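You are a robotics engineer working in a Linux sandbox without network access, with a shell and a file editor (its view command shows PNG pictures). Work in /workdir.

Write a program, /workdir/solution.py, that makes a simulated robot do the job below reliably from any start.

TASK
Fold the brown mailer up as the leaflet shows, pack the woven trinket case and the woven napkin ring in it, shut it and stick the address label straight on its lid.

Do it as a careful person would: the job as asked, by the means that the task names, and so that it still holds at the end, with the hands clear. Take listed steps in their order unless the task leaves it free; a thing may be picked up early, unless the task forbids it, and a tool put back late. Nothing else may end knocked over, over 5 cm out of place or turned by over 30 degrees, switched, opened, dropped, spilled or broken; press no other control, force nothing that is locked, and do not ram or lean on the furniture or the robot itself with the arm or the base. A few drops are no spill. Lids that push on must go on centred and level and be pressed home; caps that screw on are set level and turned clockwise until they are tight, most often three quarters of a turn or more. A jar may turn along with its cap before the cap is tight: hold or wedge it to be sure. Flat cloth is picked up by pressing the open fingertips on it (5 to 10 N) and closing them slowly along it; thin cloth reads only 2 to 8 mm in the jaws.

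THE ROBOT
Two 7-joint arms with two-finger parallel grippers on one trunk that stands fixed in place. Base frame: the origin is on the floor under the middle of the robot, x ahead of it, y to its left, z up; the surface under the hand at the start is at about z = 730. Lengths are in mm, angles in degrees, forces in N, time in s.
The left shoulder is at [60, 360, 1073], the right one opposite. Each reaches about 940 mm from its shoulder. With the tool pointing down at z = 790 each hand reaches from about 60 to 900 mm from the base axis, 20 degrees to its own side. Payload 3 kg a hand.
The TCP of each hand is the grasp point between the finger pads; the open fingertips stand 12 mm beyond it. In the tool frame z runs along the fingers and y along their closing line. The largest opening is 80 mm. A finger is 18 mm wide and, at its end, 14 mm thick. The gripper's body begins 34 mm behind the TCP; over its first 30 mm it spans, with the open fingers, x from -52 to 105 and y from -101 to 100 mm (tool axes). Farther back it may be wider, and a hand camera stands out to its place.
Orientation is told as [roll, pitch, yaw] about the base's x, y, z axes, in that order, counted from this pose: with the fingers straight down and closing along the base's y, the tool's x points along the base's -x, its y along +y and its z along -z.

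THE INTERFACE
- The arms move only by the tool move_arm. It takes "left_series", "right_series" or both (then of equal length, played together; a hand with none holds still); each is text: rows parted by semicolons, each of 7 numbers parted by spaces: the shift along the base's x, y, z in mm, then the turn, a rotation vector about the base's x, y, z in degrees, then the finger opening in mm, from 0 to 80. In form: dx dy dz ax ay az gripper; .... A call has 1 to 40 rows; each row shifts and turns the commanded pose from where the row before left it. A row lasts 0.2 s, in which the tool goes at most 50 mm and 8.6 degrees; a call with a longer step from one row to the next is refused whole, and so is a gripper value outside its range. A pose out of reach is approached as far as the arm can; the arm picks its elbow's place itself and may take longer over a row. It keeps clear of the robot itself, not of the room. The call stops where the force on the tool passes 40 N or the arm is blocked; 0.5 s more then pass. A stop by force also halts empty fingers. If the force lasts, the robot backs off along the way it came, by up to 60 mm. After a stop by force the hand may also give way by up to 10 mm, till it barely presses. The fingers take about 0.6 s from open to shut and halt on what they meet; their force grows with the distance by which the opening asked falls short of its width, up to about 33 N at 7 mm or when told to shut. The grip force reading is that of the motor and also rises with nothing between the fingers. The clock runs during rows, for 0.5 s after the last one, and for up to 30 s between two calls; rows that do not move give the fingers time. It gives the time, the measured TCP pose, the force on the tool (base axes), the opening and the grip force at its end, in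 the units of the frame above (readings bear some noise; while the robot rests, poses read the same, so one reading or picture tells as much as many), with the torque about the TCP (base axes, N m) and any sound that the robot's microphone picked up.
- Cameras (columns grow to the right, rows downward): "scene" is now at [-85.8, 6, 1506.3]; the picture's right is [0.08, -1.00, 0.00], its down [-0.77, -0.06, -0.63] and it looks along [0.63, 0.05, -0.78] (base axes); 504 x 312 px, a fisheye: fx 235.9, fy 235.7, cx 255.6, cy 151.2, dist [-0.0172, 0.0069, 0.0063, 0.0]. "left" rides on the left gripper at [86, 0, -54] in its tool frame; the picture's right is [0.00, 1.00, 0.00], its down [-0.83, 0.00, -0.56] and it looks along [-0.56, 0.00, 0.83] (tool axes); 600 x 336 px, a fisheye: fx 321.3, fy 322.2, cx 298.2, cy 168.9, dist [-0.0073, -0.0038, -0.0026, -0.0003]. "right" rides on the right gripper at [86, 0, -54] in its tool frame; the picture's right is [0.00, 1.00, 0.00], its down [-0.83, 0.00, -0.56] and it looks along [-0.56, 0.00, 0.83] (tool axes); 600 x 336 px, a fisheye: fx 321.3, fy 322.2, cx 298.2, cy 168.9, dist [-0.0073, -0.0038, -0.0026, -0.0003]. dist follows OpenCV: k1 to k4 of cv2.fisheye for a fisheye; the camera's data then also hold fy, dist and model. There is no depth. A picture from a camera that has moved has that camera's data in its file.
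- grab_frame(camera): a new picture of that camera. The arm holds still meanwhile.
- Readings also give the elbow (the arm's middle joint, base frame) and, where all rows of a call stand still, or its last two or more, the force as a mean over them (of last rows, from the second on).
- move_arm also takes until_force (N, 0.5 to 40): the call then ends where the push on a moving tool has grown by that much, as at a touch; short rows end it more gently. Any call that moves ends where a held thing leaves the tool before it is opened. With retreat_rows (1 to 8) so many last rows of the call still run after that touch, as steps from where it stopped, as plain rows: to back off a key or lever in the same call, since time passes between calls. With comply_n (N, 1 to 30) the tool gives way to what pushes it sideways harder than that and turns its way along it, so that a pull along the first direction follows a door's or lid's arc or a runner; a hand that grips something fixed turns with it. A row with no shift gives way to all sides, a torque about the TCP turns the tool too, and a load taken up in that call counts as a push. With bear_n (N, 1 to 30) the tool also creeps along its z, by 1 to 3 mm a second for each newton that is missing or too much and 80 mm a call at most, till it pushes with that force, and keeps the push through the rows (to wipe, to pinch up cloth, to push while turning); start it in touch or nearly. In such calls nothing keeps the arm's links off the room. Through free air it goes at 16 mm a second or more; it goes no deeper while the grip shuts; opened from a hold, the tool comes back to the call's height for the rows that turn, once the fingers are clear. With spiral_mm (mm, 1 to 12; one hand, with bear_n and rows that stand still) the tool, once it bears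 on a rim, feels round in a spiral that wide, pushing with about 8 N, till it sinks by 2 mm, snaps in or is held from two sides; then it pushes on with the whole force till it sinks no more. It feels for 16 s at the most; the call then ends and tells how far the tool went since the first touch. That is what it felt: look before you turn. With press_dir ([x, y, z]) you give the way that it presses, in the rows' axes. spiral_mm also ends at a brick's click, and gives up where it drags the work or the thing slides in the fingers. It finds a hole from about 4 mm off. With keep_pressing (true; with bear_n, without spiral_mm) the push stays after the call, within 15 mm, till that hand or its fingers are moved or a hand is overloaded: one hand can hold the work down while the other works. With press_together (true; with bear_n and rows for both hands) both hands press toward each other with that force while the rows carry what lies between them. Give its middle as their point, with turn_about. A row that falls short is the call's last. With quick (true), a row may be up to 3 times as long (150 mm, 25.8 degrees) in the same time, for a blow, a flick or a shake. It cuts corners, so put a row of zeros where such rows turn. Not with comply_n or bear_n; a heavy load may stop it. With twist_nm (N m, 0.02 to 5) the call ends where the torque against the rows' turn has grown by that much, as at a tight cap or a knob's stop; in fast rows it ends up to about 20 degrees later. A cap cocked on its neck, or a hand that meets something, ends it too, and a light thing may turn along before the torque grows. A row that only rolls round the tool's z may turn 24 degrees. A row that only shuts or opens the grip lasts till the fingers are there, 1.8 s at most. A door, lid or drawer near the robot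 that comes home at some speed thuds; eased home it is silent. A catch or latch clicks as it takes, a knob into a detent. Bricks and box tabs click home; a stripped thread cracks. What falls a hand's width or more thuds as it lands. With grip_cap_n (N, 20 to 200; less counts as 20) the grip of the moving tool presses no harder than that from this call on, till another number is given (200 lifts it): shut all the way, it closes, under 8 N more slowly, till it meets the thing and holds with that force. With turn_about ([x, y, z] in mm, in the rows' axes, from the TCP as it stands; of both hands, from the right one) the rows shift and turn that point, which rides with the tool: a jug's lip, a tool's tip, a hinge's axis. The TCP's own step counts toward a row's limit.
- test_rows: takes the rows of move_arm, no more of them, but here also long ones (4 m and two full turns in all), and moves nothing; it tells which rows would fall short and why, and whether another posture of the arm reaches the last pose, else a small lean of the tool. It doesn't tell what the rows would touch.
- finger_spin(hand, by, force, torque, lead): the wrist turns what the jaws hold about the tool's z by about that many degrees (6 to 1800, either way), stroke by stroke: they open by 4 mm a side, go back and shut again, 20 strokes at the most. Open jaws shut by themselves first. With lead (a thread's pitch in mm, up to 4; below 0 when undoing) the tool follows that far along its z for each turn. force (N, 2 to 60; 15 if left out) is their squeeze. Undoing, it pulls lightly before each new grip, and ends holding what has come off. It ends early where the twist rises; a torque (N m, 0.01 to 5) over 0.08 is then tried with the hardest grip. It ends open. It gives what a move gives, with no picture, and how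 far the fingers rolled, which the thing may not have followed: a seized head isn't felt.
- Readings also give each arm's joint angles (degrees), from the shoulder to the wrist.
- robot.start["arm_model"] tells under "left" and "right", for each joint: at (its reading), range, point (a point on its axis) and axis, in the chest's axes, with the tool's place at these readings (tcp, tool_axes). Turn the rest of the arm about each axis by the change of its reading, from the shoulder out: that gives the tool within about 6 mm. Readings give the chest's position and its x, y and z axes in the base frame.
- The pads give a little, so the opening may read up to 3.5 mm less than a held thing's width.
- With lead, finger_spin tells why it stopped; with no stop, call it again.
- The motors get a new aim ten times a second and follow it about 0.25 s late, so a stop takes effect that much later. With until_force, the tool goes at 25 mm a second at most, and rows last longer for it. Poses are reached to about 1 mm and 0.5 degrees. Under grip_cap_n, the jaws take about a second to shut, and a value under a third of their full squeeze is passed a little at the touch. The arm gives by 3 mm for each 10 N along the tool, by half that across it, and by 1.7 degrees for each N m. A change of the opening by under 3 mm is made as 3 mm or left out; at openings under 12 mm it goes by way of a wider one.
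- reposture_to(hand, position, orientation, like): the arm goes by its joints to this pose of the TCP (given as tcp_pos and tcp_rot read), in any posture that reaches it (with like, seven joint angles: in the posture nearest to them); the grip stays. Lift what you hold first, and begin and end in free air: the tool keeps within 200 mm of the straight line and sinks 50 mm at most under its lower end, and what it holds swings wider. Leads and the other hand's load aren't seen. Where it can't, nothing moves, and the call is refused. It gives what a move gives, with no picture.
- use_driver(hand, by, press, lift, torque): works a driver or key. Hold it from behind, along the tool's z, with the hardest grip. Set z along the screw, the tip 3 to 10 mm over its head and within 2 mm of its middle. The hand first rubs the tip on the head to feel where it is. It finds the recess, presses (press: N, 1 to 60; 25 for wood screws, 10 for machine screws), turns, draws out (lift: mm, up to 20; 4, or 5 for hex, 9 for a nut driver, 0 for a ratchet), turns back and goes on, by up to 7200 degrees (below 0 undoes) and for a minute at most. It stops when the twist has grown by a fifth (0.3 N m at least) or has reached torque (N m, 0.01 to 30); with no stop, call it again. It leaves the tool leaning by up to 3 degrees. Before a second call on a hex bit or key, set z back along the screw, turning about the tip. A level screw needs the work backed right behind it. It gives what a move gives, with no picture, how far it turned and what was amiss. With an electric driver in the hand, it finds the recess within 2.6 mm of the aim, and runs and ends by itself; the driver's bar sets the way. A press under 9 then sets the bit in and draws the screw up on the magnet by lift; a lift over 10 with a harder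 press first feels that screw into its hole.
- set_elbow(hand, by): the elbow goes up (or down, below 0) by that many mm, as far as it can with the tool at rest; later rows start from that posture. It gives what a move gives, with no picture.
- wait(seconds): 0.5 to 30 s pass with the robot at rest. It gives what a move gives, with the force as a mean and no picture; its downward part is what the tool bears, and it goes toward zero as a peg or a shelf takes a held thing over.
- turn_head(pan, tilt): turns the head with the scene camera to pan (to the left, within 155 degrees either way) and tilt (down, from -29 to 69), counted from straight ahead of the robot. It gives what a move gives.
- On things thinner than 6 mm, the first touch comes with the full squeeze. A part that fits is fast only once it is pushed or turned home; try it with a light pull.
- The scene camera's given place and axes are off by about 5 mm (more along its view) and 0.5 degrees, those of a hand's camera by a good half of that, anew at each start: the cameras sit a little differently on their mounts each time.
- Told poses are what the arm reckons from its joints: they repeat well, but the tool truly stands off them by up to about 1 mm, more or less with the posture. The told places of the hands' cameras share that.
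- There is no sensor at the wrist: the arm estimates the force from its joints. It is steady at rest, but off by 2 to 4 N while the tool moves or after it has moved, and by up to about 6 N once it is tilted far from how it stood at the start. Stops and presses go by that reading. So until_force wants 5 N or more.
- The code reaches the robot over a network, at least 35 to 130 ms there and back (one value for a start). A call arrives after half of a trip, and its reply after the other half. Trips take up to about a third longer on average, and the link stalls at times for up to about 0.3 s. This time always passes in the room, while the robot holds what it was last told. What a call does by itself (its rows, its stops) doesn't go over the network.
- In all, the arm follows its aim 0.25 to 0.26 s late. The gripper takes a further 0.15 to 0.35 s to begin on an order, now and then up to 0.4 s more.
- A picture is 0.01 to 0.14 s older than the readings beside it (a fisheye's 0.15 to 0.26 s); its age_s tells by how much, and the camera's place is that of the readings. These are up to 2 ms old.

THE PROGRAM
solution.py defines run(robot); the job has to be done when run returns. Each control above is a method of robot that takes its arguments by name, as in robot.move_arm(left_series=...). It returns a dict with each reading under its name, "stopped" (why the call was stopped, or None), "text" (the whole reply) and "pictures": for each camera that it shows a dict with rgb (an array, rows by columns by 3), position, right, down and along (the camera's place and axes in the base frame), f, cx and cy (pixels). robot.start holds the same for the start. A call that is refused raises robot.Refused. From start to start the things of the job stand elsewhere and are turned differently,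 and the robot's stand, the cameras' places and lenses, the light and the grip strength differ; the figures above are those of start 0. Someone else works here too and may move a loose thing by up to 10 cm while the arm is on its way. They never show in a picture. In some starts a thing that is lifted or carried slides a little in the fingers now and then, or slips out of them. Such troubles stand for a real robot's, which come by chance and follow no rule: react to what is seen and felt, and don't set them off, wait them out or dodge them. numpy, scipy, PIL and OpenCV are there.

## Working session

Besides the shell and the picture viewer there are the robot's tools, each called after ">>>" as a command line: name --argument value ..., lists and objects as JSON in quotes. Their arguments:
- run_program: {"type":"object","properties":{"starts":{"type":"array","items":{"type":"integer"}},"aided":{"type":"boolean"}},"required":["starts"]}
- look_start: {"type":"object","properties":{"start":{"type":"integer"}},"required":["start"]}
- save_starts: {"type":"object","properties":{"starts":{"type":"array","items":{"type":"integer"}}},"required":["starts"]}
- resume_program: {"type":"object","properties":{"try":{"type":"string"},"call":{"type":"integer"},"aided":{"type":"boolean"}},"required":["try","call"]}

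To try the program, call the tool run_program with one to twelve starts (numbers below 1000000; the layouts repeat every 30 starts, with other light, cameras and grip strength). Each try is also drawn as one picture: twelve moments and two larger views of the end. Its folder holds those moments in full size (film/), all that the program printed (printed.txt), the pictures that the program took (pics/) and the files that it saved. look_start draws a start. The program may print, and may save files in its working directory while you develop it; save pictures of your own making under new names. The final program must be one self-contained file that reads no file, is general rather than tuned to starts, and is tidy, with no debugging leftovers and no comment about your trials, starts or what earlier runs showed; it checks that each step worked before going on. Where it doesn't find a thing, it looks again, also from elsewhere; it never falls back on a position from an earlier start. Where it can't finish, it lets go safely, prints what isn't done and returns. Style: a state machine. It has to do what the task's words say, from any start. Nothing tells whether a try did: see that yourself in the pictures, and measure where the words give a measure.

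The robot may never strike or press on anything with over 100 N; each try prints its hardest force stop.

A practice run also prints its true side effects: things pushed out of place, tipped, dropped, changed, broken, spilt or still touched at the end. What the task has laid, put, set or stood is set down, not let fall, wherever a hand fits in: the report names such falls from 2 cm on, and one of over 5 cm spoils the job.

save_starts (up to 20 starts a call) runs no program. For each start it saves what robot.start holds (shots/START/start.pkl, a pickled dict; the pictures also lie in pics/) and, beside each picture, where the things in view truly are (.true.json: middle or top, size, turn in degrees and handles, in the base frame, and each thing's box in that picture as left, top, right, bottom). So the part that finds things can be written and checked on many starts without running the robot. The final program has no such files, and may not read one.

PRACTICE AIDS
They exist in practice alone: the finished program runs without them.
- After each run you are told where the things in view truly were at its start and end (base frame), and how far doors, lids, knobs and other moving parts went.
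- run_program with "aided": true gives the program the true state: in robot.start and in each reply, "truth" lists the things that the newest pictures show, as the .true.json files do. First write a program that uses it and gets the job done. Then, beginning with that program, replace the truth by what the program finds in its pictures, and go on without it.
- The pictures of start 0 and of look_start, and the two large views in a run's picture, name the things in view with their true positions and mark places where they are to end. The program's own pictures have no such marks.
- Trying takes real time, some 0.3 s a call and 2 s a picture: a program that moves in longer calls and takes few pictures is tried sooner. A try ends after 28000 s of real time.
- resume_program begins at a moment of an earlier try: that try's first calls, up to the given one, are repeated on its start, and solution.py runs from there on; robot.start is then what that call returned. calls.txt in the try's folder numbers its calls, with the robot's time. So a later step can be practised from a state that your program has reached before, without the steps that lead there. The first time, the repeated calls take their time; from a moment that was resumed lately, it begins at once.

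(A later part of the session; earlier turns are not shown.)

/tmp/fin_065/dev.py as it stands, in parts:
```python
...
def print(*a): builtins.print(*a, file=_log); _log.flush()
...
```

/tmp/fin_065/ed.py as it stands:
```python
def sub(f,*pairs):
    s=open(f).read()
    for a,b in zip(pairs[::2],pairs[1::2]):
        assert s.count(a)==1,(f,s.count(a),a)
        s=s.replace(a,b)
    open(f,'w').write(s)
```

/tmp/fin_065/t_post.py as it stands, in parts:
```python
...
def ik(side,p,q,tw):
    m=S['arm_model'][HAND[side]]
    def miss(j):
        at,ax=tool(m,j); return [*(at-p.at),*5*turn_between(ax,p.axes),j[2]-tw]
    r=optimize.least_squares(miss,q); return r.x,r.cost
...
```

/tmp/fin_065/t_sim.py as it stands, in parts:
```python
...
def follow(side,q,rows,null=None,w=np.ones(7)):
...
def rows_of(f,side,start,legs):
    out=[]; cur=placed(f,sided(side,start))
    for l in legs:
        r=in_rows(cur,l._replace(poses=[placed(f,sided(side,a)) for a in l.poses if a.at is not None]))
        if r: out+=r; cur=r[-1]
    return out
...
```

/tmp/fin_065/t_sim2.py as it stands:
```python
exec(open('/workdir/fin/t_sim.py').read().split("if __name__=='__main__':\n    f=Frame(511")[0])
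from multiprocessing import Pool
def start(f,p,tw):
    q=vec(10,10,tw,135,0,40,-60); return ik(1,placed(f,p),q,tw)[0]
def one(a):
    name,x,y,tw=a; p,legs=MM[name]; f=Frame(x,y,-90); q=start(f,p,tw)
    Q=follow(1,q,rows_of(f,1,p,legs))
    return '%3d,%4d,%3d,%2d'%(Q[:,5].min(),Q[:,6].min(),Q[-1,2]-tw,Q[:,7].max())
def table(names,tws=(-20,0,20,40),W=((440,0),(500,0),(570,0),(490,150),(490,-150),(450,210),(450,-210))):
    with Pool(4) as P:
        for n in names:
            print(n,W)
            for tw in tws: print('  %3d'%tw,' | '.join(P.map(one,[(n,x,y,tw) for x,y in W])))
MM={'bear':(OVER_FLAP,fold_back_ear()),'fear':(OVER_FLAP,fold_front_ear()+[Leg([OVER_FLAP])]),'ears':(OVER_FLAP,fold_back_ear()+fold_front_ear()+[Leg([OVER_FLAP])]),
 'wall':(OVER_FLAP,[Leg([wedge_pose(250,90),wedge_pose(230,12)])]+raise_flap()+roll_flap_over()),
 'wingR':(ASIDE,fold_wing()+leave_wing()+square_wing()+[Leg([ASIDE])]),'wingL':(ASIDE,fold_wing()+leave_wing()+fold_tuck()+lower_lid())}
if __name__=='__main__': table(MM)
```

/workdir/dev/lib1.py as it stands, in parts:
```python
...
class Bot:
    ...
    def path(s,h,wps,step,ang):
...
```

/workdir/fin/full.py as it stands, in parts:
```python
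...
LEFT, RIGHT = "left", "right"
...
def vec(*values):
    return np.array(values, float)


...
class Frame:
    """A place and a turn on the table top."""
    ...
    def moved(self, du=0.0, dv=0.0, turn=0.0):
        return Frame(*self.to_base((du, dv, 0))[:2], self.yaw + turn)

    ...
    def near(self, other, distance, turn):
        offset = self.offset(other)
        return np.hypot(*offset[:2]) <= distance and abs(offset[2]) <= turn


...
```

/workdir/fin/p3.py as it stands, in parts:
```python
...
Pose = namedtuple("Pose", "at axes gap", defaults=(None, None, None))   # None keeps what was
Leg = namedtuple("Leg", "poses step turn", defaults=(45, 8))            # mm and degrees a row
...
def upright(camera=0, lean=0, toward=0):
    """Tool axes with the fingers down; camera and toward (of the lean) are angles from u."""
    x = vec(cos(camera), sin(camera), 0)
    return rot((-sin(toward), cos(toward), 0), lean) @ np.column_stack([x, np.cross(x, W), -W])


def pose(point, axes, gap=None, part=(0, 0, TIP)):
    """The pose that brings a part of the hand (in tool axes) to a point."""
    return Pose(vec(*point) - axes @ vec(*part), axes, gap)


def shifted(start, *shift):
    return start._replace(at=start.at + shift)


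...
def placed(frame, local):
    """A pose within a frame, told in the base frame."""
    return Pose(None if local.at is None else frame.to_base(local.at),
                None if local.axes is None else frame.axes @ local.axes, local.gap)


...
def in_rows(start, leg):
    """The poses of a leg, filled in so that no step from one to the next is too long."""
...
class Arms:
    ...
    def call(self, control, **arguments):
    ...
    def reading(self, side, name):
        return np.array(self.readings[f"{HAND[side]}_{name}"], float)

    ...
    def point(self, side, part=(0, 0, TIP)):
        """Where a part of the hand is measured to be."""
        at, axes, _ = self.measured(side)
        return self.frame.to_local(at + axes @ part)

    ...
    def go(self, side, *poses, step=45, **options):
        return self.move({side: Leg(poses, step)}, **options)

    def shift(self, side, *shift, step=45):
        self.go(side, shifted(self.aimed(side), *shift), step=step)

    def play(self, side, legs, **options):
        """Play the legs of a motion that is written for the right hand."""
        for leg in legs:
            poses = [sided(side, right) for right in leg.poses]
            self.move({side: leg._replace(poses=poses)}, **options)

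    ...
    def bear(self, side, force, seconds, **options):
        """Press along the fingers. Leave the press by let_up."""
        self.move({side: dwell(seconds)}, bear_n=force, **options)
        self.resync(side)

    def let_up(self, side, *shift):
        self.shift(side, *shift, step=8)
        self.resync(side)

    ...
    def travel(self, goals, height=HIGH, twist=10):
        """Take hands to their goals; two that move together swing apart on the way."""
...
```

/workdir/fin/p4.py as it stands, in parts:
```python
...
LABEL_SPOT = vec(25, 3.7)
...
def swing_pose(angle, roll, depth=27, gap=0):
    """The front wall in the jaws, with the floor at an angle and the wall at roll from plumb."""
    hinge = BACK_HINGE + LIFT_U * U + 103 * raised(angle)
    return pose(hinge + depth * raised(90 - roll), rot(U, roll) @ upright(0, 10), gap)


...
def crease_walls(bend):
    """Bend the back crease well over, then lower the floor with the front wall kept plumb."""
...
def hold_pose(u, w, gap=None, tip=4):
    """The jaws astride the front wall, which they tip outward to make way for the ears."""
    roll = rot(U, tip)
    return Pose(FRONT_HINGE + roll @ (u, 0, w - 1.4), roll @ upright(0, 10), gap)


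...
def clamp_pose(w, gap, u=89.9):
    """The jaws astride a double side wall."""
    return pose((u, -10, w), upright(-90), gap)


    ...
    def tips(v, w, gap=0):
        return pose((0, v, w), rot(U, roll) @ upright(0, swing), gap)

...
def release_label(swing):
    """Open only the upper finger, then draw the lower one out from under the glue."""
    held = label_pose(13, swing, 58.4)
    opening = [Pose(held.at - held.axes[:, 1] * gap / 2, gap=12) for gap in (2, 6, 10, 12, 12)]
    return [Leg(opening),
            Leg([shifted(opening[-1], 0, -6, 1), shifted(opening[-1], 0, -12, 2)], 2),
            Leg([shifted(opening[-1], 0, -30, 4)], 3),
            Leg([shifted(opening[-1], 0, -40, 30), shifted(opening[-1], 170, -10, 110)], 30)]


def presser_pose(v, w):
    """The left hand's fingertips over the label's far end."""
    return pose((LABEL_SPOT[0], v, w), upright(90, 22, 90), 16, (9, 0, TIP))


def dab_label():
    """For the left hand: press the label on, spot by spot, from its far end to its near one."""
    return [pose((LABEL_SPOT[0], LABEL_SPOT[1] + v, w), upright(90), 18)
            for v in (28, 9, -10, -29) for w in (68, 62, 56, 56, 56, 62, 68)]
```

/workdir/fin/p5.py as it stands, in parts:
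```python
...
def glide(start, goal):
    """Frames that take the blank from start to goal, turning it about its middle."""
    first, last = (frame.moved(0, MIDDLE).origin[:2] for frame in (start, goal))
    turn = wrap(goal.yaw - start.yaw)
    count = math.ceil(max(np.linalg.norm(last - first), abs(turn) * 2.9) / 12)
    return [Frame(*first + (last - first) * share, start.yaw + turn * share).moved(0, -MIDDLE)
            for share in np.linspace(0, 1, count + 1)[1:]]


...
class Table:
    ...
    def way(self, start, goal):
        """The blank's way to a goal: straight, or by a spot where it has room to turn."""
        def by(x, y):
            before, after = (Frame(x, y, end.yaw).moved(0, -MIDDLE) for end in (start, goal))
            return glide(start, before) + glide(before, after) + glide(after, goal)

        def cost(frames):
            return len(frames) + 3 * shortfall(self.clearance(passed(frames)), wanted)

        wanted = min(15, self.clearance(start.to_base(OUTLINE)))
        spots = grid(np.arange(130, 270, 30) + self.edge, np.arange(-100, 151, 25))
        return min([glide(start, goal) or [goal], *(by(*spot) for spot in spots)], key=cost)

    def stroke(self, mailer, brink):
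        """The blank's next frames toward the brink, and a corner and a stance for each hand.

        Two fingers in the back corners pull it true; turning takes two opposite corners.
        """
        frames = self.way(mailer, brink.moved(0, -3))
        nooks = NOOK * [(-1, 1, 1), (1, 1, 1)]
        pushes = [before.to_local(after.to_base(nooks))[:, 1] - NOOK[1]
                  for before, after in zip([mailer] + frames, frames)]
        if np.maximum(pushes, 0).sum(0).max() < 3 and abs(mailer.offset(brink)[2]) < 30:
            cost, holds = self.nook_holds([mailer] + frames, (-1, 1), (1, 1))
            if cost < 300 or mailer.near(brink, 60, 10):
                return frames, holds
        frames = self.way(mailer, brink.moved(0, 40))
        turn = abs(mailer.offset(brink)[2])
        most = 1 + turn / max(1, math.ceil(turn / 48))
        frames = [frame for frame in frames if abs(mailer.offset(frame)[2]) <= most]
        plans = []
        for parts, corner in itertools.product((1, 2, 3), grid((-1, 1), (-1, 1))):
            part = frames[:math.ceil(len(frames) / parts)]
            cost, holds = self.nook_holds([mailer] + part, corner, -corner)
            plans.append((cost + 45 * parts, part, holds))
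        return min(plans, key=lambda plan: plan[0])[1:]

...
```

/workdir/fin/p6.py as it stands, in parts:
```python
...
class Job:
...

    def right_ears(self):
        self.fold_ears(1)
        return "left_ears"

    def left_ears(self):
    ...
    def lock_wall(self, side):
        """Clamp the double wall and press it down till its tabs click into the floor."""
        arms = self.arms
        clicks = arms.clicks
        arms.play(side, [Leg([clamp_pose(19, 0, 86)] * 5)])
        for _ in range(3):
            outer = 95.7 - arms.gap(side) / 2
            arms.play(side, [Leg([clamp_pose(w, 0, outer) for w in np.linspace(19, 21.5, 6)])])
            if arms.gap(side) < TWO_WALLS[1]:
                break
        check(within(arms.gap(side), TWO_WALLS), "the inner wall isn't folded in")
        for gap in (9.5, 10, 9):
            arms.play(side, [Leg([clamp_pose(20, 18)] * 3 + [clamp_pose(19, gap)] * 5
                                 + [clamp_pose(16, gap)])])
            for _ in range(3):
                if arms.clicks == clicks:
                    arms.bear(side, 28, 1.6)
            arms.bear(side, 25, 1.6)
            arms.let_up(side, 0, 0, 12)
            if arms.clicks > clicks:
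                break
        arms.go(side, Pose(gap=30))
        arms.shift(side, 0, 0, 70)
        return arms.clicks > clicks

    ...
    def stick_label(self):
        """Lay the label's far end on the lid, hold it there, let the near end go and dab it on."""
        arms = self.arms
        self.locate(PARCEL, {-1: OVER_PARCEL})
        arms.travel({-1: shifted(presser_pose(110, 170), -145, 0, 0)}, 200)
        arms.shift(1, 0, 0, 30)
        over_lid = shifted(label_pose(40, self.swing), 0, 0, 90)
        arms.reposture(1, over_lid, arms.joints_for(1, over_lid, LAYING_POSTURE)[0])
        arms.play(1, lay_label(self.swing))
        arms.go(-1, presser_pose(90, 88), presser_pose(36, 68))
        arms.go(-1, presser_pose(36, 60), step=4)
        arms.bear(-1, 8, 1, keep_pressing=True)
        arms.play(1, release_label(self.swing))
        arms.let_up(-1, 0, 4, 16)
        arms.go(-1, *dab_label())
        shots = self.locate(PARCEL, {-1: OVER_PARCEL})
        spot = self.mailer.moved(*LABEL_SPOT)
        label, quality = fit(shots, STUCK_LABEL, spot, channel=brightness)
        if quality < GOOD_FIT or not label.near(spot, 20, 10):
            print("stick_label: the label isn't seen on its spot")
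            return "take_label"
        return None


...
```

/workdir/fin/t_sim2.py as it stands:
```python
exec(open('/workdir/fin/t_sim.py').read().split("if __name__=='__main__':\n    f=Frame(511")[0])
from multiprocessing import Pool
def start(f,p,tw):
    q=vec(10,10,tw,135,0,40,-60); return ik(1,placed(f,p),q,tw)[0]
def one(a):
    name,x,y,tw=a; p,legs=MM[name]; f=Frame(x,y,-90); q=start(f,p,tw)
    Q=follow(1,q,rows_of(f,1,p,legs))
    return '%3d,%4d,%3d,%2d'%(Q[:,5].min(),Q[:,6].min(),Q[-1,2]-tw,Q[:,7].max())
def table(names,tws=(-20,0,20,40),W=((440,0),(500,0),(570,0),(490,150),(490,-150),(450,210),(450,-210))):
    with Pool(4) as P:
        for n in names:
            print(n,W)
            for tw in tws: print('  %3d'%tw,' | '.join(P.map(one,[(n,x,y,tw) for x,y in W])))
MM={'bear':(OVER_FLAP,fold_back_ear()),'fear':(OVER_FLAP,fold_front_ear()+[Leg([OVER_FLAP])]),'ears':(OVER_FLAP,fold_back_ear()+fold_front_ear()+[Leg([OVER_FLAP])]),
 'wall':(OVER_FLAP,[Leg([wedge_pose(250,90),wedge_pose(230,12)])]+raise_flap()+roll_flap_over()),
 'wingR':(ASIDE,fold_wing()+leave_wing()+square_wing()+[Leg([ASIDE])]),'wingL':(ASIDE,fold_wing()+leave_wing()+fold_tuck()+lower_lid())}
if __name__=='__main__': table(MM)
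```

```bash
cd /workdir/fin && sed -n '/== bring_to_brink call 123/,/== bring_to_brink call 182/p' ../runs/070_start13/log.txt | sed 's/ J\[\[.*//' | grep -v "^[0-9]* t[0-9]* skim\|untwist\|make_room" | cut -c1-170; grep -h "  skim" ../runs/070*/log.txt | tr -d '[]' | awk '{printf "%s/%s%s ", $2,$3,($6=="True"?"T":"")} END{print ""}'
```

```text
== bring_to_brink call 123 t161 cpu13 [ -16  -10   35  160   12   29 -127] [ 22  10  12 138 -49  31 -74]
   holds {-1: (array([-1.,  1.]), array([210.,   0.])), 1: (array([ 1., -1.]), array([30.,  0.]))} 10
124 t167 bring_to_ l[-247,417,150] g0.0 F[0,-1,1] r[103,498,150] g0.0 F[-1,0,0] |  
   fit 128 BLANK ['left', 'right'] q0.70 [457.1  72.4 -50.4] moved [-0.2  0.4 -0. ] err [-0.3  0.4 -0.4]
129 t172 bring_to_ l[-248,416,9] g0.0 F[-1,-1,1] r[103,498,9] g0.0 F[-2,0,0] |  
   skim [2.2 2.6] [0. 0.] False
   skim [1.3 1.2] [ 0.  -0.3] False
   skim [1.  1.1] [-0.  -0.3] False
   skim [0.9 1. ] [ 0.1 -0.3] False
   skim [1.2 1.1] [ 0.3 -0.2] False
   skim [1.1 1.3] [ 0.3 -0.1] False
   skim [1.1 1.2] [ 0.4 -0.2] False
   skim [1.2 1. ] [ 0.4 -0.2] False
138 t187 bring_to_ l[-193,535,150] g0.0 F[0,-1,1] r[132,378,150] g0.0 F[0,0,0] |  
   fit 141 BLANK ['left', 'right'] q0.78 [468.7  30.9 -87.4] moved [-0.9 12.2  2.6] err [ 0.1  0.7 -0.4]
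== bring_to_brink call 141 t188 cpu15 [  8  10  11 137  -3  34 -38] [ 12  -7  25 158   7  29 -89]
   holds {-1: (array([-1.,  1.]), array([180.,   0.])), 1: (array([ 1., -1.]), array([0., 0.]))} 2
142 t190 bring_to_ l[-194,541,150] g0.0 F[-1,-1,1] r[132,397,150] g0.0 F[-1,-1,1] |  
   fit 146 BLANK ['left', 'right'] q0.71 [468.4  30.9 -87.5] moved [ 0.  -0.3 -0.1] err [ 0.1  0.4 -0.5]
147 t195 bring_to_ l[-194,540,9] g0.0 F[-1,-1,0] r[132,396,9] g0.0 F[-1,0,-2] |  
   skim [2.3 2.6] [0. 0.] False
   skim [0.9 0.6] [-0.1 -0.2] False
   skim [1.2 1.4] [0.1 0.2] False
   skim [1. 1.] [0.1 0.1] False
152 t201 bring_to_ l[-187,533,149] g0.0 F[-1,0,0] r[127,380,150] g0.0 F[-1,-1,0] |  
   fit 155 BLANK ['left', 'right'] q0.71 [463.3  30.1 -88.3] moved [-0.1  6.8  1.7] err [-0.1  0.3 -0.3]
== bring_to_brink call 155 t202 cpu16 [  4  10  16 137  -5  34 -66] [ 15  -6  22 157   4  29 -57]
   holds {-1: (array([-1.,  1.]), array([180.,   0.])), 1: (array([ 1., -1.]), array([0., 0.]))} 1
156 t205 bring_to_ l[-191,537,150] g0.0 F[0,-2,1] r[131,389,150] g0.0 F[0,-1,0] |  
   fit 159 BLANK ['left', 'right'] q0.70 [463.2  29.9 -88.4] moved [ 0.3 -0.1 -0. ] err [ 0.1  0.2 -0.4]
160 t208 bring_to_ l[-191,537,8] g0.0 F[0,0,1] r[132,389,9] g0.0 F[0,-1,0] |  
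   skim [2.3 1.9] [0. 0.] False
   skim [0.8 1. ] [-0.1  0.2] False
   skim [1.  1.6] [0.2 0.4] False
   skim [0.9 1.5] [0.3 0.1] False
165 t214 bring_to_ l[-187,533,150] g0.0 F[0,0,1] r[127,380,150] g0.0 F[-1,0,0] |  
   fit 168 BLANK ['left', 'right'] q0.71 [462.3  30.  -88.5] moved [-0.   5.8  1.5] err [-0.   0.3 -0.5]
== bring_to_brink call 168 t215 cpu17 [  3  10  17 137  -5  34 -66] [ 14  -6  23 157   5  29 -57]
   holds {-1: (array([-1.,  1.]), array([180.,   0.])), 1: (array([ 1., -1.]), array([0., 0.]))} 1
169 t218 bring_to_ l[-191,537,150] g0.0 F[0,0,1] r[131,388,149] g0.0 F[0,-2,-1] |  
   fit 173 BLANK ['left', 'right'] q0.71 [462.3  30.  -88.5] moved [0. 0. 0.] err [ 0.   0.3 -0.5]
174 t222 bring_to_ l[-191,536,9] g0.0 F[1,-1,1] r[131,388,9] g0.0 F[-1,-2,0] |  
   skim [1.4 2.2] [0. 0.] False
   skim [1.7 1.1] [ 0.5 -0. ] False
   skim [1.4 0.9] [0.2 0. ] False
   skim [0.5 0.9] [0.1 0.2] False
179 t228 bring_to_ l[-187,533,149] g0.0 F[-1,-1,1] r[127,380,149] g0.0 F[-1,0,-2] |  
   fit 182 BLANK ['left', 'right'] q0.71 [462.2  30.1 -88.6] moved [-0.1  5.7  1.4] err [-0.1  0.2 -0.6]
== bring_to_brink call 182 t229 cpu18 [  4  10  16 137  -5  34 -66] [ 24  -6  13 157   3  29 -56]
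2.3/2.6 1./1.2 0.5/0.9 1.6/0.7 1.5/1.4 1.3/0.9 1.9/2.5 0.8/1.4 0.9/1.5 1.7/1. 1.2/2. 2.3/2.3 1.1/1.4 1.2/1. 1.4/1.8 1.4/2.5 1.1/2.7 2.4/2. 0.5/0.8 1.4/1.6 1.5/2.5 0.9/2.6 2.8/1.8 0.2/1. 1.1/1.7 1.1/1.3 1.3/1.3 1.6/1.6 1.5/1.5 0.7/2.1 2.2/2.6 1.3/1.2 1./1.1 0.9/1. 1.2/1.1 1.1/1.3 1.1/1.2 1.2/1. 2.3/2.6 0.9/0.6 1.2/1.4 1./1. 2.3/1.9 0.8/1. 1./1.6 0.9/1.5 1.4/2.2 1.7/1.1 1.4/0.9 0.5/0.9 1.3/1.9 1.7/1.6 0.4/0.9 1.8/0.8 2.4/2. 0.4/1. 1./0.8 0.8/1.4 2.2/2.2 1./0.9 1.2/1.3 0.8/1.4 1.1/0.8 1.1/1.3 2./1.1 2.6/1.8 1.1/1.9 1.4/1.6 1.6/0.6 1.1/1.6 1.3/1.1 0.8/1.4 1.1/1.3 2.3/2.3 1.2/0.9 1.2/1. 1.2/1.5 1.4/1.8 1.4/1.3 2.1/2.5 1.6/1.1 1.4/0.8 0.9/1.5 1.2/1.3 2.1/1.9 1./0.6 1.1/1. 1.6/1.3 1./1.6 1.3/1.7 1.7/2.3 2./1.3 1./1.4 0.8/0.7 1.4/1.1 1.1/1.1 1.1/1. 2./2.3 0.8/0.9 1.6/1.2 1.9/0.6 1./1.8 2.6/1.8 1.4/1.8 0.7/0.7 1.4/1.1 1.5/1.2 1./1.4 1.4/1.7 1.8/2.5 1.6/1.2 1.1/1.6 1.1/1.5 1.5/1.5 1.3/1.1 1.1/1.4 1.3/1.1 2.3/2.1 0.8/1.5 1.4/1.7 0.8/1. 1.5/1.1 
```

```bash
cd /workdir/fin && sed -n '/== left_wall/,/== pack/p' ../runs/070_start24/log.txt | sed 's/ J\[\[.*//' | grep "lock_wall\|bear\|let_up\|==" | cut -c1-200; for s in 13 22; do sed -n '/== left_wall/,/== pack/p' ../runs/070_start$s/log.txt | sed 's/ J\[\[.*//' | grep "lock_wall\|bear\|let_up\|==" | cut -c1-150; done; tail -3 ../runs/070_start24/log.txt | cut -c1-400
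```

```text
== left_wall call 163 t283 cpu6 [ 18  22  -8 102   4  61 -82] [ 21  36  13 124  -3  12 -57]
181 t315 lock_wall l[-89,-7,20] g8.8 F[-3,2,3] | mailer[591,43,731,-90,0] Linner=115 
182 t317 lock_wall l[-91,-8,20] g8.8 F[3,1,-1] | mailer[590,46,732,-90,0] 
183 t320 lock_wall l[-90,-8,17] g8.8 F[0,-1,4] | back=80 Linner=120 Ltop=59 
184 t323 bear l[-90,-6,16] g9.2 F[-2,-9,29] | Linner=113 Ltop=67 
185 t325 bear l[-90,-6,15] g9.9 F[-2,-6,28] | Linner=107 Ltop=72 
186 t327 bear l[-90,-6,15] g10.2 F[-2,-6,28] | Linner=100 Ltop=80 !! heard: click 
187 t330 bear l[-90,-6,14] g10.2 F[-1,-5,25] | back=83 Linner=92 Ltop=87 
188 t331 let_up l[-90,-8,14] g9.5 F[1,0,-1] |  !! stopped in row 2 (left hand): the held thing left the tool; the commanded pose is now the measured one 
189 t333 let_up l[-90,-5,26] g9.9 F[-1,-2,-5] | mailer[592,44,736,-91,3] front=88 Linner=96 Ltop=84 
190 t335 lock_wall l[-90,-6,26] g29.9 F[-1,-2,-2] |  
191 t336 lock_wall l[-90,-7,96] g29.9 F[0,0,-1] |  
== right_wall call 191 t336 cpu6 [ 46  27 -22 123  16  33  12] [ 20  36  13 124  -3  13 -57]
218 t381 lock_wall r[89,-9,21] g8.8 F[3,3,4] | mailer[590,47,731,-90,0] Rinner=112 Rtop=68 
219 t383 lock_wall r[92,-10,21] g8.8 F[-2,3,-1] | mailer[590,44,732,-90,0] 
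220 t386 lock_wall r[91,-10,16] g9.2 F[2,4,0] | Rinner=104 Rtop=76 
221 t388 bear r[90,-8,14] g11.2 F[5,-4,28] | Rinner=88 Rtop=91 !! heard: click 
222 t390 bear r[90,-8,14] g11.2 F[4,-3,26] |  
223 t392 let_up r[91,-9,14] g9.5 F[0,4,3] |  
224 t393 lock_wall r[91,-9,14] g29.6 F[-1,4,3] |  
225 t394 lock_wall r[91,-11,83] g29.6 F[-1,4,1] |  
== pack call 229 t403 cpu7 [  8  20  17 136   7  17 -74] [ -19  -10    9  138    2   52 -102]
== left_wall call 302 t431 cpu21 [ 12   1   7 131   2  53 -72] [ 26  24  16 151  19  -4 -69]
320 t462 lock_wall l[-88,-8,21] g8.7 F[-5,0,4] | Linner=119 Ltop=61 
321 t464 lock_wall l[-91,-9,22] g8.7 F[3,0,-3] | mailer[443,1,732,-89,0] 
322 t466 lock_wall l[-90,-9,21] g9.0 F[0,-2,2] |  !! stopped in row 6 (left hand): the held thing left the tool; the commanded pose is now the measure
323 t468 lock_wall l[-89,-9,17] g10.8 F[2,0,3] | Ltop=58 
324 t471 bear l[-89,-9,16] g10.6 F[-4,-6,27] | Linner=112 Ltop=66 
325 t474 bear l[-89,-8,15] g10.6 F[-4,-7,27] | Linner=109 Ltop=70 
326 t475 bear l[-89,-8,15] g9.0 F[-2,-4,7] |  !! stopped in row 2 (left hand): the held thing left the tool; the commanded pose is now the measured on
327 t477 bear l[-89,-8,16] g9.0 F[-5,-8,27] |  
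328 t479 bear l[-89,-8,16] g9.0 F[-5,-7,25] | mailer[443,-2,732,-90,0] 
329 t480 let_up l[-89,-8,17] g9.0 F[-2,-1,-2] |  
330 t482 lock_wall l[-90,-9,21] g9.0 F[-3,-3,12] | Linner=117 Ltop=63 
331 t485 bear l[-89,-9,21] g9.0 F[-6,-8,27] |  
332 t487 bear l[-89,-9,21] g9.0 F[-6,-6,29] |  
333 t489 bear l[-89,-9,21] g9.0 F[-4,-6,26] |  
334 t491 bear l[-89,-8,21] g9.0 F[-3,-5,23] |  
335 t492 let_up l[-90,-9,22] g9.0 F[0,0,0] |  
336 t494 lock_wall l[-90,-10,21] g9.2 F[-1,0,4] |  !! stopped in row 7 (left hand): the held thing left the tool; the commanded pose is now the measur
337 t495 lock_wall l[-89,-10,17] g9.2 F[-2,0,6] |  
338 t498 bear l[-89,-9,16] g9.7 F[-4,-5,29] | Linner=109 Ltop=71 
339 t500 bear l[-89,-9,15] g9.7 F[-4,-5,28] | Linner=104 Ltop=76 
340 t502 bear l[-90,-9,14] g9.7 F[-4,-5,28] | back=82 Linner=98 Ltop=82 !! heard: click 
341 t504 bear l[-89,-9,13] g9.7 F[-2,-3,23] | Linner=89 Ltop=91 
342 t505 let_up l[-91,-10,15] g9.4 F[-1,-1,-1] |  
343 t506 lock_wall l[-90,-10,16] g29.4 F[-1,-1,1] |  
344 t507 lock_wall l[-90,-10,86] g29.4 F[0,-1,1] |  
== right_wall call 344 t507 cpu22 [ 32  14   4 145  -3  22  39] [ 27  24  16 152  19  -5 -69]
370 t550 lock_wall r[89,-7,24] g9.0 F[5,-1,8] | Rinner=110 Rtop=70 
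371 t551 lock_wall r[91,-9,24] g9.0 F[-4,0,2] |  
372 t554 lock_wall r[91,-9,18] g10.3 F[-1,0,0] | Rinner=104 Rtop=76 
373 t557 bear r[90,-8,13] g10.1 F[4,-7,28] | Rinner=86 Rtop=94 !! heard: click 
374 t559 bear r[90,-8,13] g9.9 F[3,-6,25] |  
375 t560 let_up r[90,-9,15] g9.7 F[-3,-2,0] | front=88 
376 t561 lock_wall r[91,-9,16] g29.7 F[-2,-1,0] |  
377 t562 lock_wall r[91,-9,85] g29.7 F[0,0,0] |  
== pack call 381 t571 cpu22 [ 22   9  20 156  15   6 -64] [ -19  -10    9  138    2   52 -101]
== left_wall call 135 t238 cpu5 [-45  -4  38 136   3  52 -99] [ 49  37   8 120 -10  13 -27]
154 t271 lock_wall l[-88,-12,20] g9.0 F[-4,-2,2] | Linner=111 
155 t273 lock_wall l[-90,-12,20] g9.0 F[5,-2,-1] |  
156 t276 lock_wall l[-89,-11,16] g9.1 F[3,-1,5] | Linner=116 Ltop=63 
157 t278 bear l[-89,-11,15] g9.8 F[-1,-5,28] | Linner=110 Ltop=70 
158 t280 bear l[-89,-11,15] g9.9 F[0,-3,25] | Linner=106 Ltop=74 
159 t282 bear l[-89,-11,14] g10.2 F[0,-5,29] | back=82 Linner=97 Ltop=82 !! heard: click 
160 t284 bear l[-89,-11,13] g10.1 F[-1,-3,24] | Linner=89 Ltop=90 
161 t286 let_up l[-89,-13,15] g9.4 F[1,0,-2] | front=87 !! stopped in row 2 (left hand): the held thing left the tool; the commanded pose is now the m
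162 t286 let_up l[-89,-10,24] g9.9 F[0,-3,-5] | mailer[440,223,738,-90,3] 
163 t288 lock_wall l[-89,-10,25] g29.9 F[1,-2,-2] | mailer[438,223,735,-89,2] 
164 t289 lock_wall l[-90,-11,95] g29.9 F[-1,0,-1] |  
== right_wall call 164 t289 cpu5 [ 18   2 -10 162   0  16   8] [ 48  37   8 120 -10  13 -27]
191 t334 lock_wall r[88,-6,23] g9.1 F[6,-1,7] | Rinner=110 Rtop=70 
192 t336 lock_wall r[91,-8,23] g9.1 F[-1,-1,-1] |  
193 t338 lock_wall r[91,-7,19] g9.4 F[-2,0,0] | Rinner=100 Rtop=81 !! heard: click 
194 t340 bear r[90,-7,13] g10.4 F[7,-7,26] | Rinner=88 Rtop=91 
195 t341 let_up r[91,-7,13] g9.6 F[0,0,0] |  
196 t342 lock_wall r[91,-7,14] g29.6 F[0,1,1] |  
197 t343 lock_wall r[91,-8,82] g29.6 F[-1,-1,0] |  
== pack call 201 t352 cpu5 [ -32   -4   48  167   53   15 -125] [ -18  -10    8  138    2   52 -101]
350 t638 untwist r[440,520,278] g79.9 F[-1,1,0] |   J[[-18,-10,8,138,2,52,-101]]
The mailer is packed and labelled.
END t638 label[596,27,788,-90,3] mailer[595,51,731,-90,0] back=91 front=89 LbackEar=90 LfrontEar=89 Linner=97 Lwing=91 Louter=90 Ltop=82 lid=92 RbackEar=89 RfrontEar=89 Rinner=89 Rwing=90 Router=90 Rtop=90 tuck=88 feeder[795,-320,767,-61,0] leaflet[992,27,863,-75,0] ring[585,5,743,55,0] case[585,80,744,106,0]
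```

View /workdir/runs/070_start24/film.png

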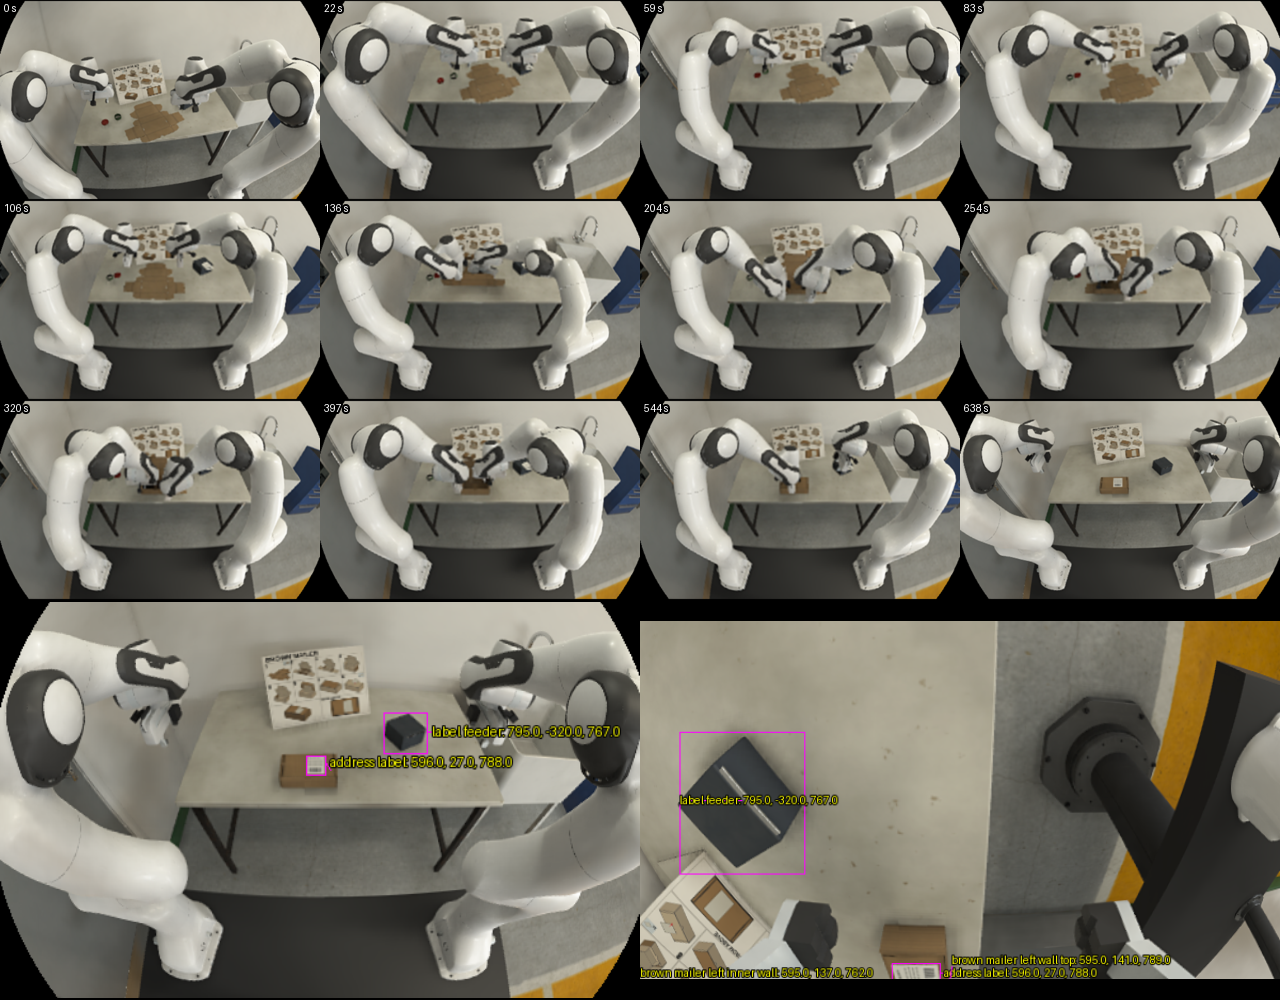

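```bash
cd /workdir/fin && cat > /tmp/e1.py <<'EOF'
import sys; sys.path.insert(0,'/workdir/fin')
from ed import sub
sub('p6.py', '''        for gap in (9.5, 10, 9):
            arms.play(side, [Leg([clamp_pose(20, 18)] * 3 + [clamp_pose(19, gap)] * 5
                                 + [clamp_pose(16, gap)])])
            for _ in range(3):
                if arms.clicks == clicks:
                    arms.bear(side, 28, 1.6)
            arms.bear(side, 25, 1.6)
            arms.let_up(side, 0, 0, 12)
''','''        for gap in (9.5, 10, 9, 10.5, 9.5):
            arms.play(side, [Leg([clamp_pose(20, 18)] * 3),
                             Leg([clamp_pose(19, gap)] * 5 + [clamp_pose(16, gap)])])
            for _ in range(5):
                if arms.clicks == clicks:
                    arms.bear(side, 28, 1.6)
            arms.bear(side, 25, 1.6)
            arms.go(side, Pose(gap=18))
            arms.let_up(side, 0, 0, 12)
''',
'''        arms.travel({-1: shifted(presser_pose(110, 170), -145, 0, 0)}, 200)
''','''        waiting = shifted(presser_pose(110, 170), -145, 0, 0)
        arms.travel({-1: waiting}, 200)
''',
'''        arms.go(-1, *dab_label())
''','''        arms.go(-1, presser_pose(60, 110), waiting)
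        arms.shift(1, 170, 30, 80)
        for dabbing in dab_label():
            arms.go(-1, *dabbing[:2])
            arms.go(-1, *dabbing[2:], until_force=12)
        arms.shift(-1, 0, 0, 20, step=8)
''',
'''    def right_ears(self):
''','''    def right_ears(self):
        self.arms.call("set_elbow", hand=LEFT, by=150)
        print("   elbow", self.arms.reading(-1, "joint angles"), self.arms.point(-1), self.arms.reading(-1, "wrist_force"))  # DEV
''')
sub('p4.py','''            Leg([shifted(opening[-1], 0, -40, 30), shifted(opening[-1], 170, -10, 110)], 30)]
''','''            Leg([shifted(opening[-1], 0, -40, 30)], 30)]
''',
'''    return [pose((LABEL_SPOT[0], LABEL_SPOT[1] + v, w), upright(90), 18)
            for v in (28, 9, -10, -29) for w in (68, 62, 56, 56, 56, 62, 68)]
''','''    def tips(v, w):
        return pose((LABEL_SPOT[0], LABEL_SPOT[1] + v, w), upright(90), 18)

    stations = ((60, 110), (28, 68), (9, 68), (-10, 68))
    return [[tips(*before), tips(v, 68), *(tips(v, w) for w in (64, 61, 58, 56, 56, 56))]
            for before, v in zip(stations, (28, 9, -10, -29))]
''')
sub('p5.py','''        frames = self.way(mailer, brink.moved(0, -3))
''','''        close = mailer.near(brink, 60, 10)
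        frames = (glide if close else self.way)(mailer, brink.moved(0, -3))
''','''            if cost < 300 or mailer.near(brink, 60, 10):
''','''            if cost < 300 or close:
''',
'''    count = math.ceil(max(np.linalg.norm(last - first), abs(turn) * 2.9) / 12)
''','''    count = math.ceil(max(np.linalg.norm(last - first), abs(turn) * 2.9, 1) / 12)
''','''[glide(start, goal) or [goal], *''','''[glide(start, goal), *''')
EOF
python3 /tmp/e1.py; ./mk left_wall 1 070_start18/state_175.pkl
```

```text
(no output)
```

>>> resume_program --try "070_start18" --call 175 --aided true

```text
start 18: the program ran to its end; ended at 337 s after 29 calls; force stops 0; side effects: order box front is still touched; picture: runs/071_start18/film.png
truly, at the start (base frame, mm): brown mailer middle [432.0, -3.0, 731.0], turned 26.0 degrees; woven trinket case middle [529.0, 282.0, 741.0], turned 152.0 degrees; brown mailer inside top [430.0, 0.0, 733.0], turned 26.0 degrees; woven napkin ring middle [748.0, 223.0, 740.0], turned 14.0 degrees; address label middle [561.0, -226.0, 805.0], turned -121.0 degrees; label feeder middle [598.0, -248.0, 767.0], turned -121.0 degrees; brown mailer front wall middle [467.0, -75.0, 731.0], turned to 0.0 degrees (shut 90.0, open 0.0); brown mailer right front ear middle [568.0, -24.0, 731.0], turned to -0.0 degrees (shut 90.0, open 0.0); brown mailer left front ear middle [366.0, -124.0, 731.0], turned to -0.0 degrees (shut 90.0, open 0.0); brown mailer right lid wing middle [453.0, 185.0, 731.0], turned to 0.0 degrees (shut 90.0, open 0.0); brown mailer right outer wall middle [541.0, 51.0, 731.0], turned to -0.0 degrees (shut 90.0, open 0.0); brown mailer right back ear middle [498.0, 117.0, 731.0], turned to 0.0 degrees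 (shut 90.0, open 0.0); brown mailer left outer wall middle [323.0, -57.0, 731.0], turned to -0.0 degrees (shut 90.0, open 0.0); brown mailer right wall top middle [570.0, 65.0, 731.0], turned to -0.0 degrees (shut 90.0, open 0.0); brown mailer right inner wall middle [598.0, 79.0, 731.0], turned to -0.0 degrees (shut 90.0, open 0.0); leaflet middle [848.0, -43.0, 863.0], turned -92.0 degrees
truly, at the end (base frame, mm): brown mailer middle [495.0, 194.0, 732.0], turned -90.0 degrees; brown mailer inside top [499.0, 194.0, 733.0], turned -90.0 degrees; woven napkin ring middle [748.0, 223.0, 740.0], turned 14.0 degrees; address label middle [561.0, -226.0, 805.0], turned -121.0 degrees; brown mailer left front ear middle [442.0, 306.0, 758.0], turned to 0.0 degrees (shut 90.0, open 0.0); brown mailer front wall middle [442.0, 194.0, 760.0], turned to 85.3 degrees (shut 90.0, open 0.0); brown mailer right front ear middle [464.0, 103.0, 760.0], turned to 88.0 degrees (shut 90.0, open 0.0); brown mailer left outer wall middle [495.0, 316.0, 732.0], turned to 0.5 degrees (shut 90.0, open 0.0); brown mailer left wall top middle [495.0, 348.0, 732.0], turned to -0.0 degrees (shut 90.0, open 0.0); brown mailer right outer wall middle [496.0, 72.0, 732.0], turned to 0.3 degrees (shut 90.0, open 0.0); brown mailer right back ear middle [539.0, 104.0, 766.0], turned to 88.1 degrees (shut 90.0, open 0.0); brown mailer left back ear middle [559.0, 307.0, 756.0], turned to 0.0 degrees (shut 90.0, open 0.0); brown mailer right wall top middle [496.0, 40.0, 732.0], turned to 0.1 degrees (shut 90.0, open 0.0); brown mailer left inner wall middle [495.0, 379.0, 732.0], turned to 0.0 degrees (shut 90.0, open 0.0); brown mailer back wall middle [560.0, 194.0, 757.0], turned to 62.9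 degrees (shut 90.0, open 0.0); brown mailer right inner wall middle [496.0, 9.0, 732.0], turned to -0.0 degrees (shut 90.0, open 0.0)
truly, parts that move: brown mailer front wall turns from 90 (shut) to 0 (open) degrees: 0 at the start, 0 to 89.6 on the way, 85.3 at the end; brown mailer right front ear turns from 90 (shut) to 0 (open) degrees: -0 at the start, -0 to 151.9 on the way, 88 at the end; brown mailer left front ear turns from 90 (shut) to 0 (open) degrees: -0 at the start, -0 to -0 on the way, 0 at the end; brown mailer right lid wing turns from 90 (shut) to 0 (open) degrees: 0 at the start, -0.3 to 0.7 on the way, -0.3 at the end; brown mailer right outer wall turns from 90 (shut) to 0 (open) degrees: -0 at the start, -0 to 0.4 on the way, 0.3 at the end; brown mailer right back ear turns from 90 (shut) to 0 (open) degrees: 0 at the start, 0 to 150 on the way, 88.1 at the end; brown mailer left outer wall turns from 90 (shut) to 0 (open) degrees: -0 at the start, -2.5 to 0.8 on the way, 0.5 at the end; brown mailer right wall top turns from 90 (shut) to 0 (open) degrees: -0 at the start, -0 to 0.1 on the way, 0.1 at the end
```

```bash
cd /workdir/fin && ./L 071 70 200 's/x/x/' | grep -v "^[0-9]* t[0-9]* fold_ears [lr].*| *J" | cut -c1-200
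```

```text
00:04:24
#### 071_start18
== right_ears call 175 t279 cpu1 [  63   25  -39  149   84   22 -144] [  5 -21  20 164  37  36 -96]
   elbow [  53.7   22.6  -29.9  149.1   81.1   18.2 -143.3] [-65.7 -53.4  29.1] [-1.6  1.1  5.9]
177 t282 locate_he r[200,-9,180] g79.9 F[0,-1,4] | label[561,-226,805,-121,0] mailer[495,194,732,-90,0] back=69 front=86 feeder[598,-248,767,-121,0] leaflet[848,-43,863,-92,0] ring[748,223,740,14,0] c
   fit 179 R1 ['right'] q0.73 [496.  195.3 -89.9] moved [-0.3  1.   0.1] err [-1.3  1.   0.1]
180 t285 untwist r[200,-12,180] g79.9 F[0,-2,1] |   J[[40,15,2,121,-9,50,-42]]
181 test every row is in reach
184 t295 fold_ears r[69,8,33] g36.5 F[0,-2,2] | back=73 RbackEar=116  J[[12,53,42,115,43,-16,-59]]
185 t298 fold_ears r[164,21,32] g0.0 F[-1,-1,4] | RbackEar=60  J[[62,38,-17,120,38,14,2]]
186 t300 fold_ears r[105,19,27] g0.0 F[0,-1,3] | back=68 RbackEar=92  J[[63,42,-16,112,30,17,14]]
187 t303 fold_ears r[72,40,27] g0.0 F[0,-1,3] | back=59 RbackEar=150  J[[52,45,-6,105,8,19,30]]
   holder 2.6 [-0.8  1.8 14.5] [ 0.2 -0.2  0.1]
189 t313 fold_ears r[159,1,69] g0.0 F[-1,-2,3] | RbackEar=88  J[[49,29,-6,127,8,12,26]]
190 t316 fold_ears r[124,-128,27] g79.9 F[-1,-1,2] | back=62  J[[22,35,26,138,-11,-4,-38]]
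191 t320 fold_ears r[67,-74,26] g79.9 F[0,0,2] | RfrontEar=152  J[[24,41,25,123,-11,5,-38]]
193 t328 fold_ears r[134,-71,31] g79.9 F[-1,-1,3] | RfrontEar=88  J[[14,37,29,132,-13,2,-42]]
196 t331 locate_he r[200,-9,180] g79.9 F[-1,0,2] |   J[[8,18,34,120,-20,52,-35]]
   fit 198 R1 ['right'] q0.92 [496.9 195.  -89.9] moved [0.3 0.9 0. ] err [-1.   0.9  0.1]
   brown 0.0
== left_ears call 198 t332 cpu1 [  53   23  -29  149   82   18 -144] [  8  18  34 120 -20  52 -35]
199 t334 hold_fron r[148,-60,148] g40.1 F[-1,0,2] |   J[[7,18,38,133,-16,23,-34]]
200 t335 untwist r[147,-61,147] g40.1 F[-2,-1,1] |   J[[26,15,20,134,-2,22,-43]]
201 t336 hold_fron r[87,-58,87] g40.1 F[-1,0,1] |  !! right hand out of reach, approached as far as the arm can: row 3 (row 3: the arm would meet the other arm; short by 10.0 mm and 0.0 degrees)  J[[3
TROUBLE left_ears out of reach, approached as far as the arm can: row 3 (row 3: the arm would meet the other arm; short by 10.0 mm and 0.0
END t336 label[561,-226,805,-121,0] mailer[495,194,732,-90,0] back=63 front=85 RbackEar=88 RfrontEar=88 feeder[598,-248,767,-121,0] leaflet[848,-43,863,-92,0] ring[748,223,740,14,0] case[641,480,741,1
```

```bash
cd /workdir/fin && cat t_post.py | head -30; cat > t_sim3.py <<'EOF'
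exec(open('/workdir/fin/t_sim2.py').read().split("MM={")[0])
def one(a):
    (bx,by,wx,wy),tw=a; f=Frame(bx,-by,-90); p=swing_pose(115,-25,26); q=ik(1,placed(f,p),vec(10,20,tw,120,0,60,-80),tw)[0]
    c=crease_walls(143); c[0]=Leg(c[0].poses[5:])
    r=rows_of(f,1,p,c+[Leg([hold_pose(68,42.5)])]); r+=in_rows(r[-1],Leg([placed(Frame(wx,-wy,-90),hold_pose(68,39))],15))
    Q=follow(1,q,r)
    return '%3d %3d %3d %4d e%d'%(*Q[-1,[2,4,5,6]],Q[:,7].max())
W=[(320,60,495,210),(320,-60,495,30),(362,60,495,195),(362,60,435,225),(421,30,447,15),(407,0,433,0),(455,45,577,45),(420,60,495,135)]
with Pool(2) as P:
    for tw in (-20,0,10,20,30,40): print('%3d'%tw,' | '.join(P.map(one,[(w,tw) for w in W])))
EOF
python3 t_sim3.py
```

```text
import pickle,sys
exec(''.join(open(f'/workdir/fin/p{k}.py').read() for k in (1,3,4)))
S=pickle.load(open('/workdir/shots/4/start.pkl','rb')); np.set_printoptions(precision=0,suppress=True,linewidth=200)
def tool(model,j):
    at, axes = vec(*model["tcp"]), np.transpose(model["tool_axes"])
    for i in reversed(range(7)):
        turn = rot(model["axis"][i], j[i] - model["at"][i])
        at, axes = turn @ (at - model["point"][i]) + model["point"][i], turn @ axes
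    return at+(0,0,1073), axes
def ik(side,p,q,tw):
    m=S['arm_model'][HAND[side]]
    def miss(j):
        at,ax=tool(m,j); return [*(at-p.at),*5*turn_between(ax,p.axes),j[2]-tw]
    r=optimize.least_squares(miss,q); return r.x,r.cost
M={'bear':fold_back_ear(),'fear':fold_front_ear(),'straight':straighten_back_wall(),'flap':[Leg([wedge_pose(250,90),wedge_pose(230,12)])]+raise_flap(),'roll':roll_flap_over(),'wing':fold_wing()+leave_wing(),'sq':square_wing(),'tuck':fold_tuck()+lower_lid(),'hold':take_front_wall(39,40,4)}
if __name__=='__main__':
  for x,y in eval(sys.argv[1]):
    f=Frame(x,y,-90); print('work',x,y)
    for name,legs in M.items():
      row=[]
      for tw in eval(sys.argv[2]):
        q=vec(10,10,tw,135,0,40,-60); Q=[]
        cur=placed(f,OVER_FLAP)
        for l in legs:
            for p in in_rows(cur,Leg([placed(f,a) for a in l.poses],60,15)):
                q,c=ik(1,p,q,tw); Q.append(q); cur=p
        Q=np.array(Q); row.append('tw%d J2 %d..%d J4 %d J5 %d..%d J6 %d..%d J7 %d..%d'%(tw,Q[:,1].min(),Q[:,1].max(),Q[:,3].max(),Q[:,4].min(),Q[:,4].max(),Q[:,5].min(),Q[:,5].max(),Q[:,6].min(),Q[:,6].max()))
      print('%-8s'%name,' | '.join(row))multiprocessing.pool.RemoteTraceback: 
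"""
Traceback (most recent call last):
  File "/workdir/fin/t_sim3.py", line 3, in one
    (bx,by,wx,wy),tw=a; f=Frame(bx,-by,-90); p=swing_pose(115,-25,26); q=ik(1,placed(f,p),vec(10,20,tw,120,0,60,-80),tw)[0]
                                               ~~~~~~~~~~^^^^^^^^^^^^
  File "<string>", line 516, in swing_pose
  File "<string>", line 194, in upright
ValueError: incompatible dimensions for cross product
(dimension must be 2 or 3)
"""

The above exception was the direct cause of the following exception:

Traceback (most recent call last):
  File "/workdir/fin/t_sim3.py", line 10, in <module>
    for tw in (-20,0,10,20,30,40): print('%3d'%tw,' | '.join(P.map(one,[(w,tw) for w in W])))
                                                             ~~~~~^^^^^^^^^^^^^^^^^^^^^^^^^
ValueError: incompatible dimensions for cross product
(dimension must be 2 or 3)
```

```bash
cd /workdir/fin && sed -i 's/^W=/WW=/; s/for w in W\]/for w in WW]/' t_sim3.py && python3 t_sim3.py; grep -h -B7 "== right_ears" ../runs/06[5-9]*/log.txt ../runs/07*/log.txt | grep "raise_wal l" | sed 's/ F.* J\[\[/ J[[/' | cut -c1-90 | awk 'NR%5==1||NR%5==3||NR%5==0'
```

```text
-20 -151  27  -1 -107 e78 |  15   9   0  -68 e0 | -33  83  20 -144 e0 | -35  94  18 -157 e0 |   4  63   2 -106 e0 |   8  59   0 -100 e0 |  -9  48  14 -103 e0 |  -2  70   7 -129 e0
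  0 -151  27  -1 -107 e78 |  16 -16   0  -47 e0 |  -4  73   9 -139 e0 |  -6  91   9 -158 e0 |  16  34  -2  -82 e0 |  16  24  -4  -71 e0 |   5  26   9  -87 e0 |  20  44   0 -109 e0
 10 -17  77  13 -144 e0 |  18 -27   1  -39 e0 |   5  68   6 -136 e0 |   2  91   7 -158 e0 |  16  18  -3  -70 e0 |  15   9  -4  -59 e0 |  10  14   8  -78 e0 |  23  26  -1  -95 e0
 20  -5  73  10 -142 e0 |  19 -36   1  -32 e0 |  20  53   1 -125 e0 |  46  51  -8 -129 e0 |  15   5  -4  -59 e0 |  13  -3  -4  -49 e0 |  14   1   7  -68 e0 |  23  10  -2  -82 e0
 30  -1  71   8 -141 e0 |  21 -43   3  -26 e0 |  26  37   0 -113 e0 |  43  32  -8 -113 e0 |  14  -7  -4  -48 e0 |  11 -15  -4  -39 e0 |  18 -10   8  -59 e0 |  22  -3  -2  -71 e0
 40   0  71   8 -140 e0 |  24 -49   4  -21 e0 |  27  22  -2 -101 e0 |  38  15  -8 -100 e0 |  13 -21  -3  -38 e0 |  10 -29  -3  -28 e0 |  22 -23   9  -49 e0 |  21 -17  -2  -61 e0
84 t119 raise_wal l[-68,156,84] g2.9 J[[-1,64,34,69,2,97,-57]]
86 t132 raise_wal l[-68,-51,29] g2.9 J[[14,24,21,151,-28,0,-28]]
88 t134 raise_wal l[-65,-53,29] g2.9 J[[16,26,15,146,-31,0,-31]]
71 t108 raise_wal l[-68,157,84] g2.9 J[[17,46,-1,91,24,93,-78]]
73 t120 raise_wal l[-68,-51,29] g2.7 J[[40,17,12,155,91,2,-128]]
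75 t125 raise_wal l[-66,-53,29] g2.7 J[[26,15,-4,157,92,9,-160]]
59 t93 raise_wal l[-69,157,83] g2.9 J[[13,47,17,93,20,86,-66]]
61 t106 raise_wal l[-68,-51,29] g2.9 J[[37,21,12,158,-26,-6,-17]]
63 t110 raise_wal l[-67,-54,29] g2.9 J[[4,28,21,143,-33,3,-36]]
242 t302 raise_wal l[-67,157,84] g2.8 J[[-2,60,28,73,5,97,-63]]
244 t315 raise_wal l[-67,-51,29] g2.8 J[[11,22,22,157,-12,-2,-46]]
246 t317 raise_wal l[-64,-53,29] g2.8 J[[24,23,13,151,-11,-4,-44]]
171 t262 raise_wal l[-68,157,85] g2.6 J[[32,48,-19,90,34,98,-85]]
173 t275 raise_wal l[-67,-51,29] g2.6 J[[79,18,-25,156,92,13,-125]]
175 t279 raise_wal l[-66,-53,29] g2.6 J[[63,25,-39,149,84,22,-144]]
77 t109 raise_wal l[-68,157,83] g2.9 J[[18,46,-2,91,24,93,-79]]
79 t122 raise_wal l[-67,-51,29] g2.7 J[[42,17,10,155,90,3,-127]]
81 t126 raise_wal l[-65,-52,28] g2.7 J[[30,16,-8,157,93,10,-159]]
103 t149 raise_wal l[-69,157,83] g2.7 J[[-5,70,36,57,-6,106,-60]]
105 t162 raise_wal l[-68,-51,27] g2.7 J[[-1,24,24,153,-29,2,-41]]
107 t166 raise_wal l[-65,-52,28] g2.7 J[[-3,34,24,132,-28,11,-47]]
```

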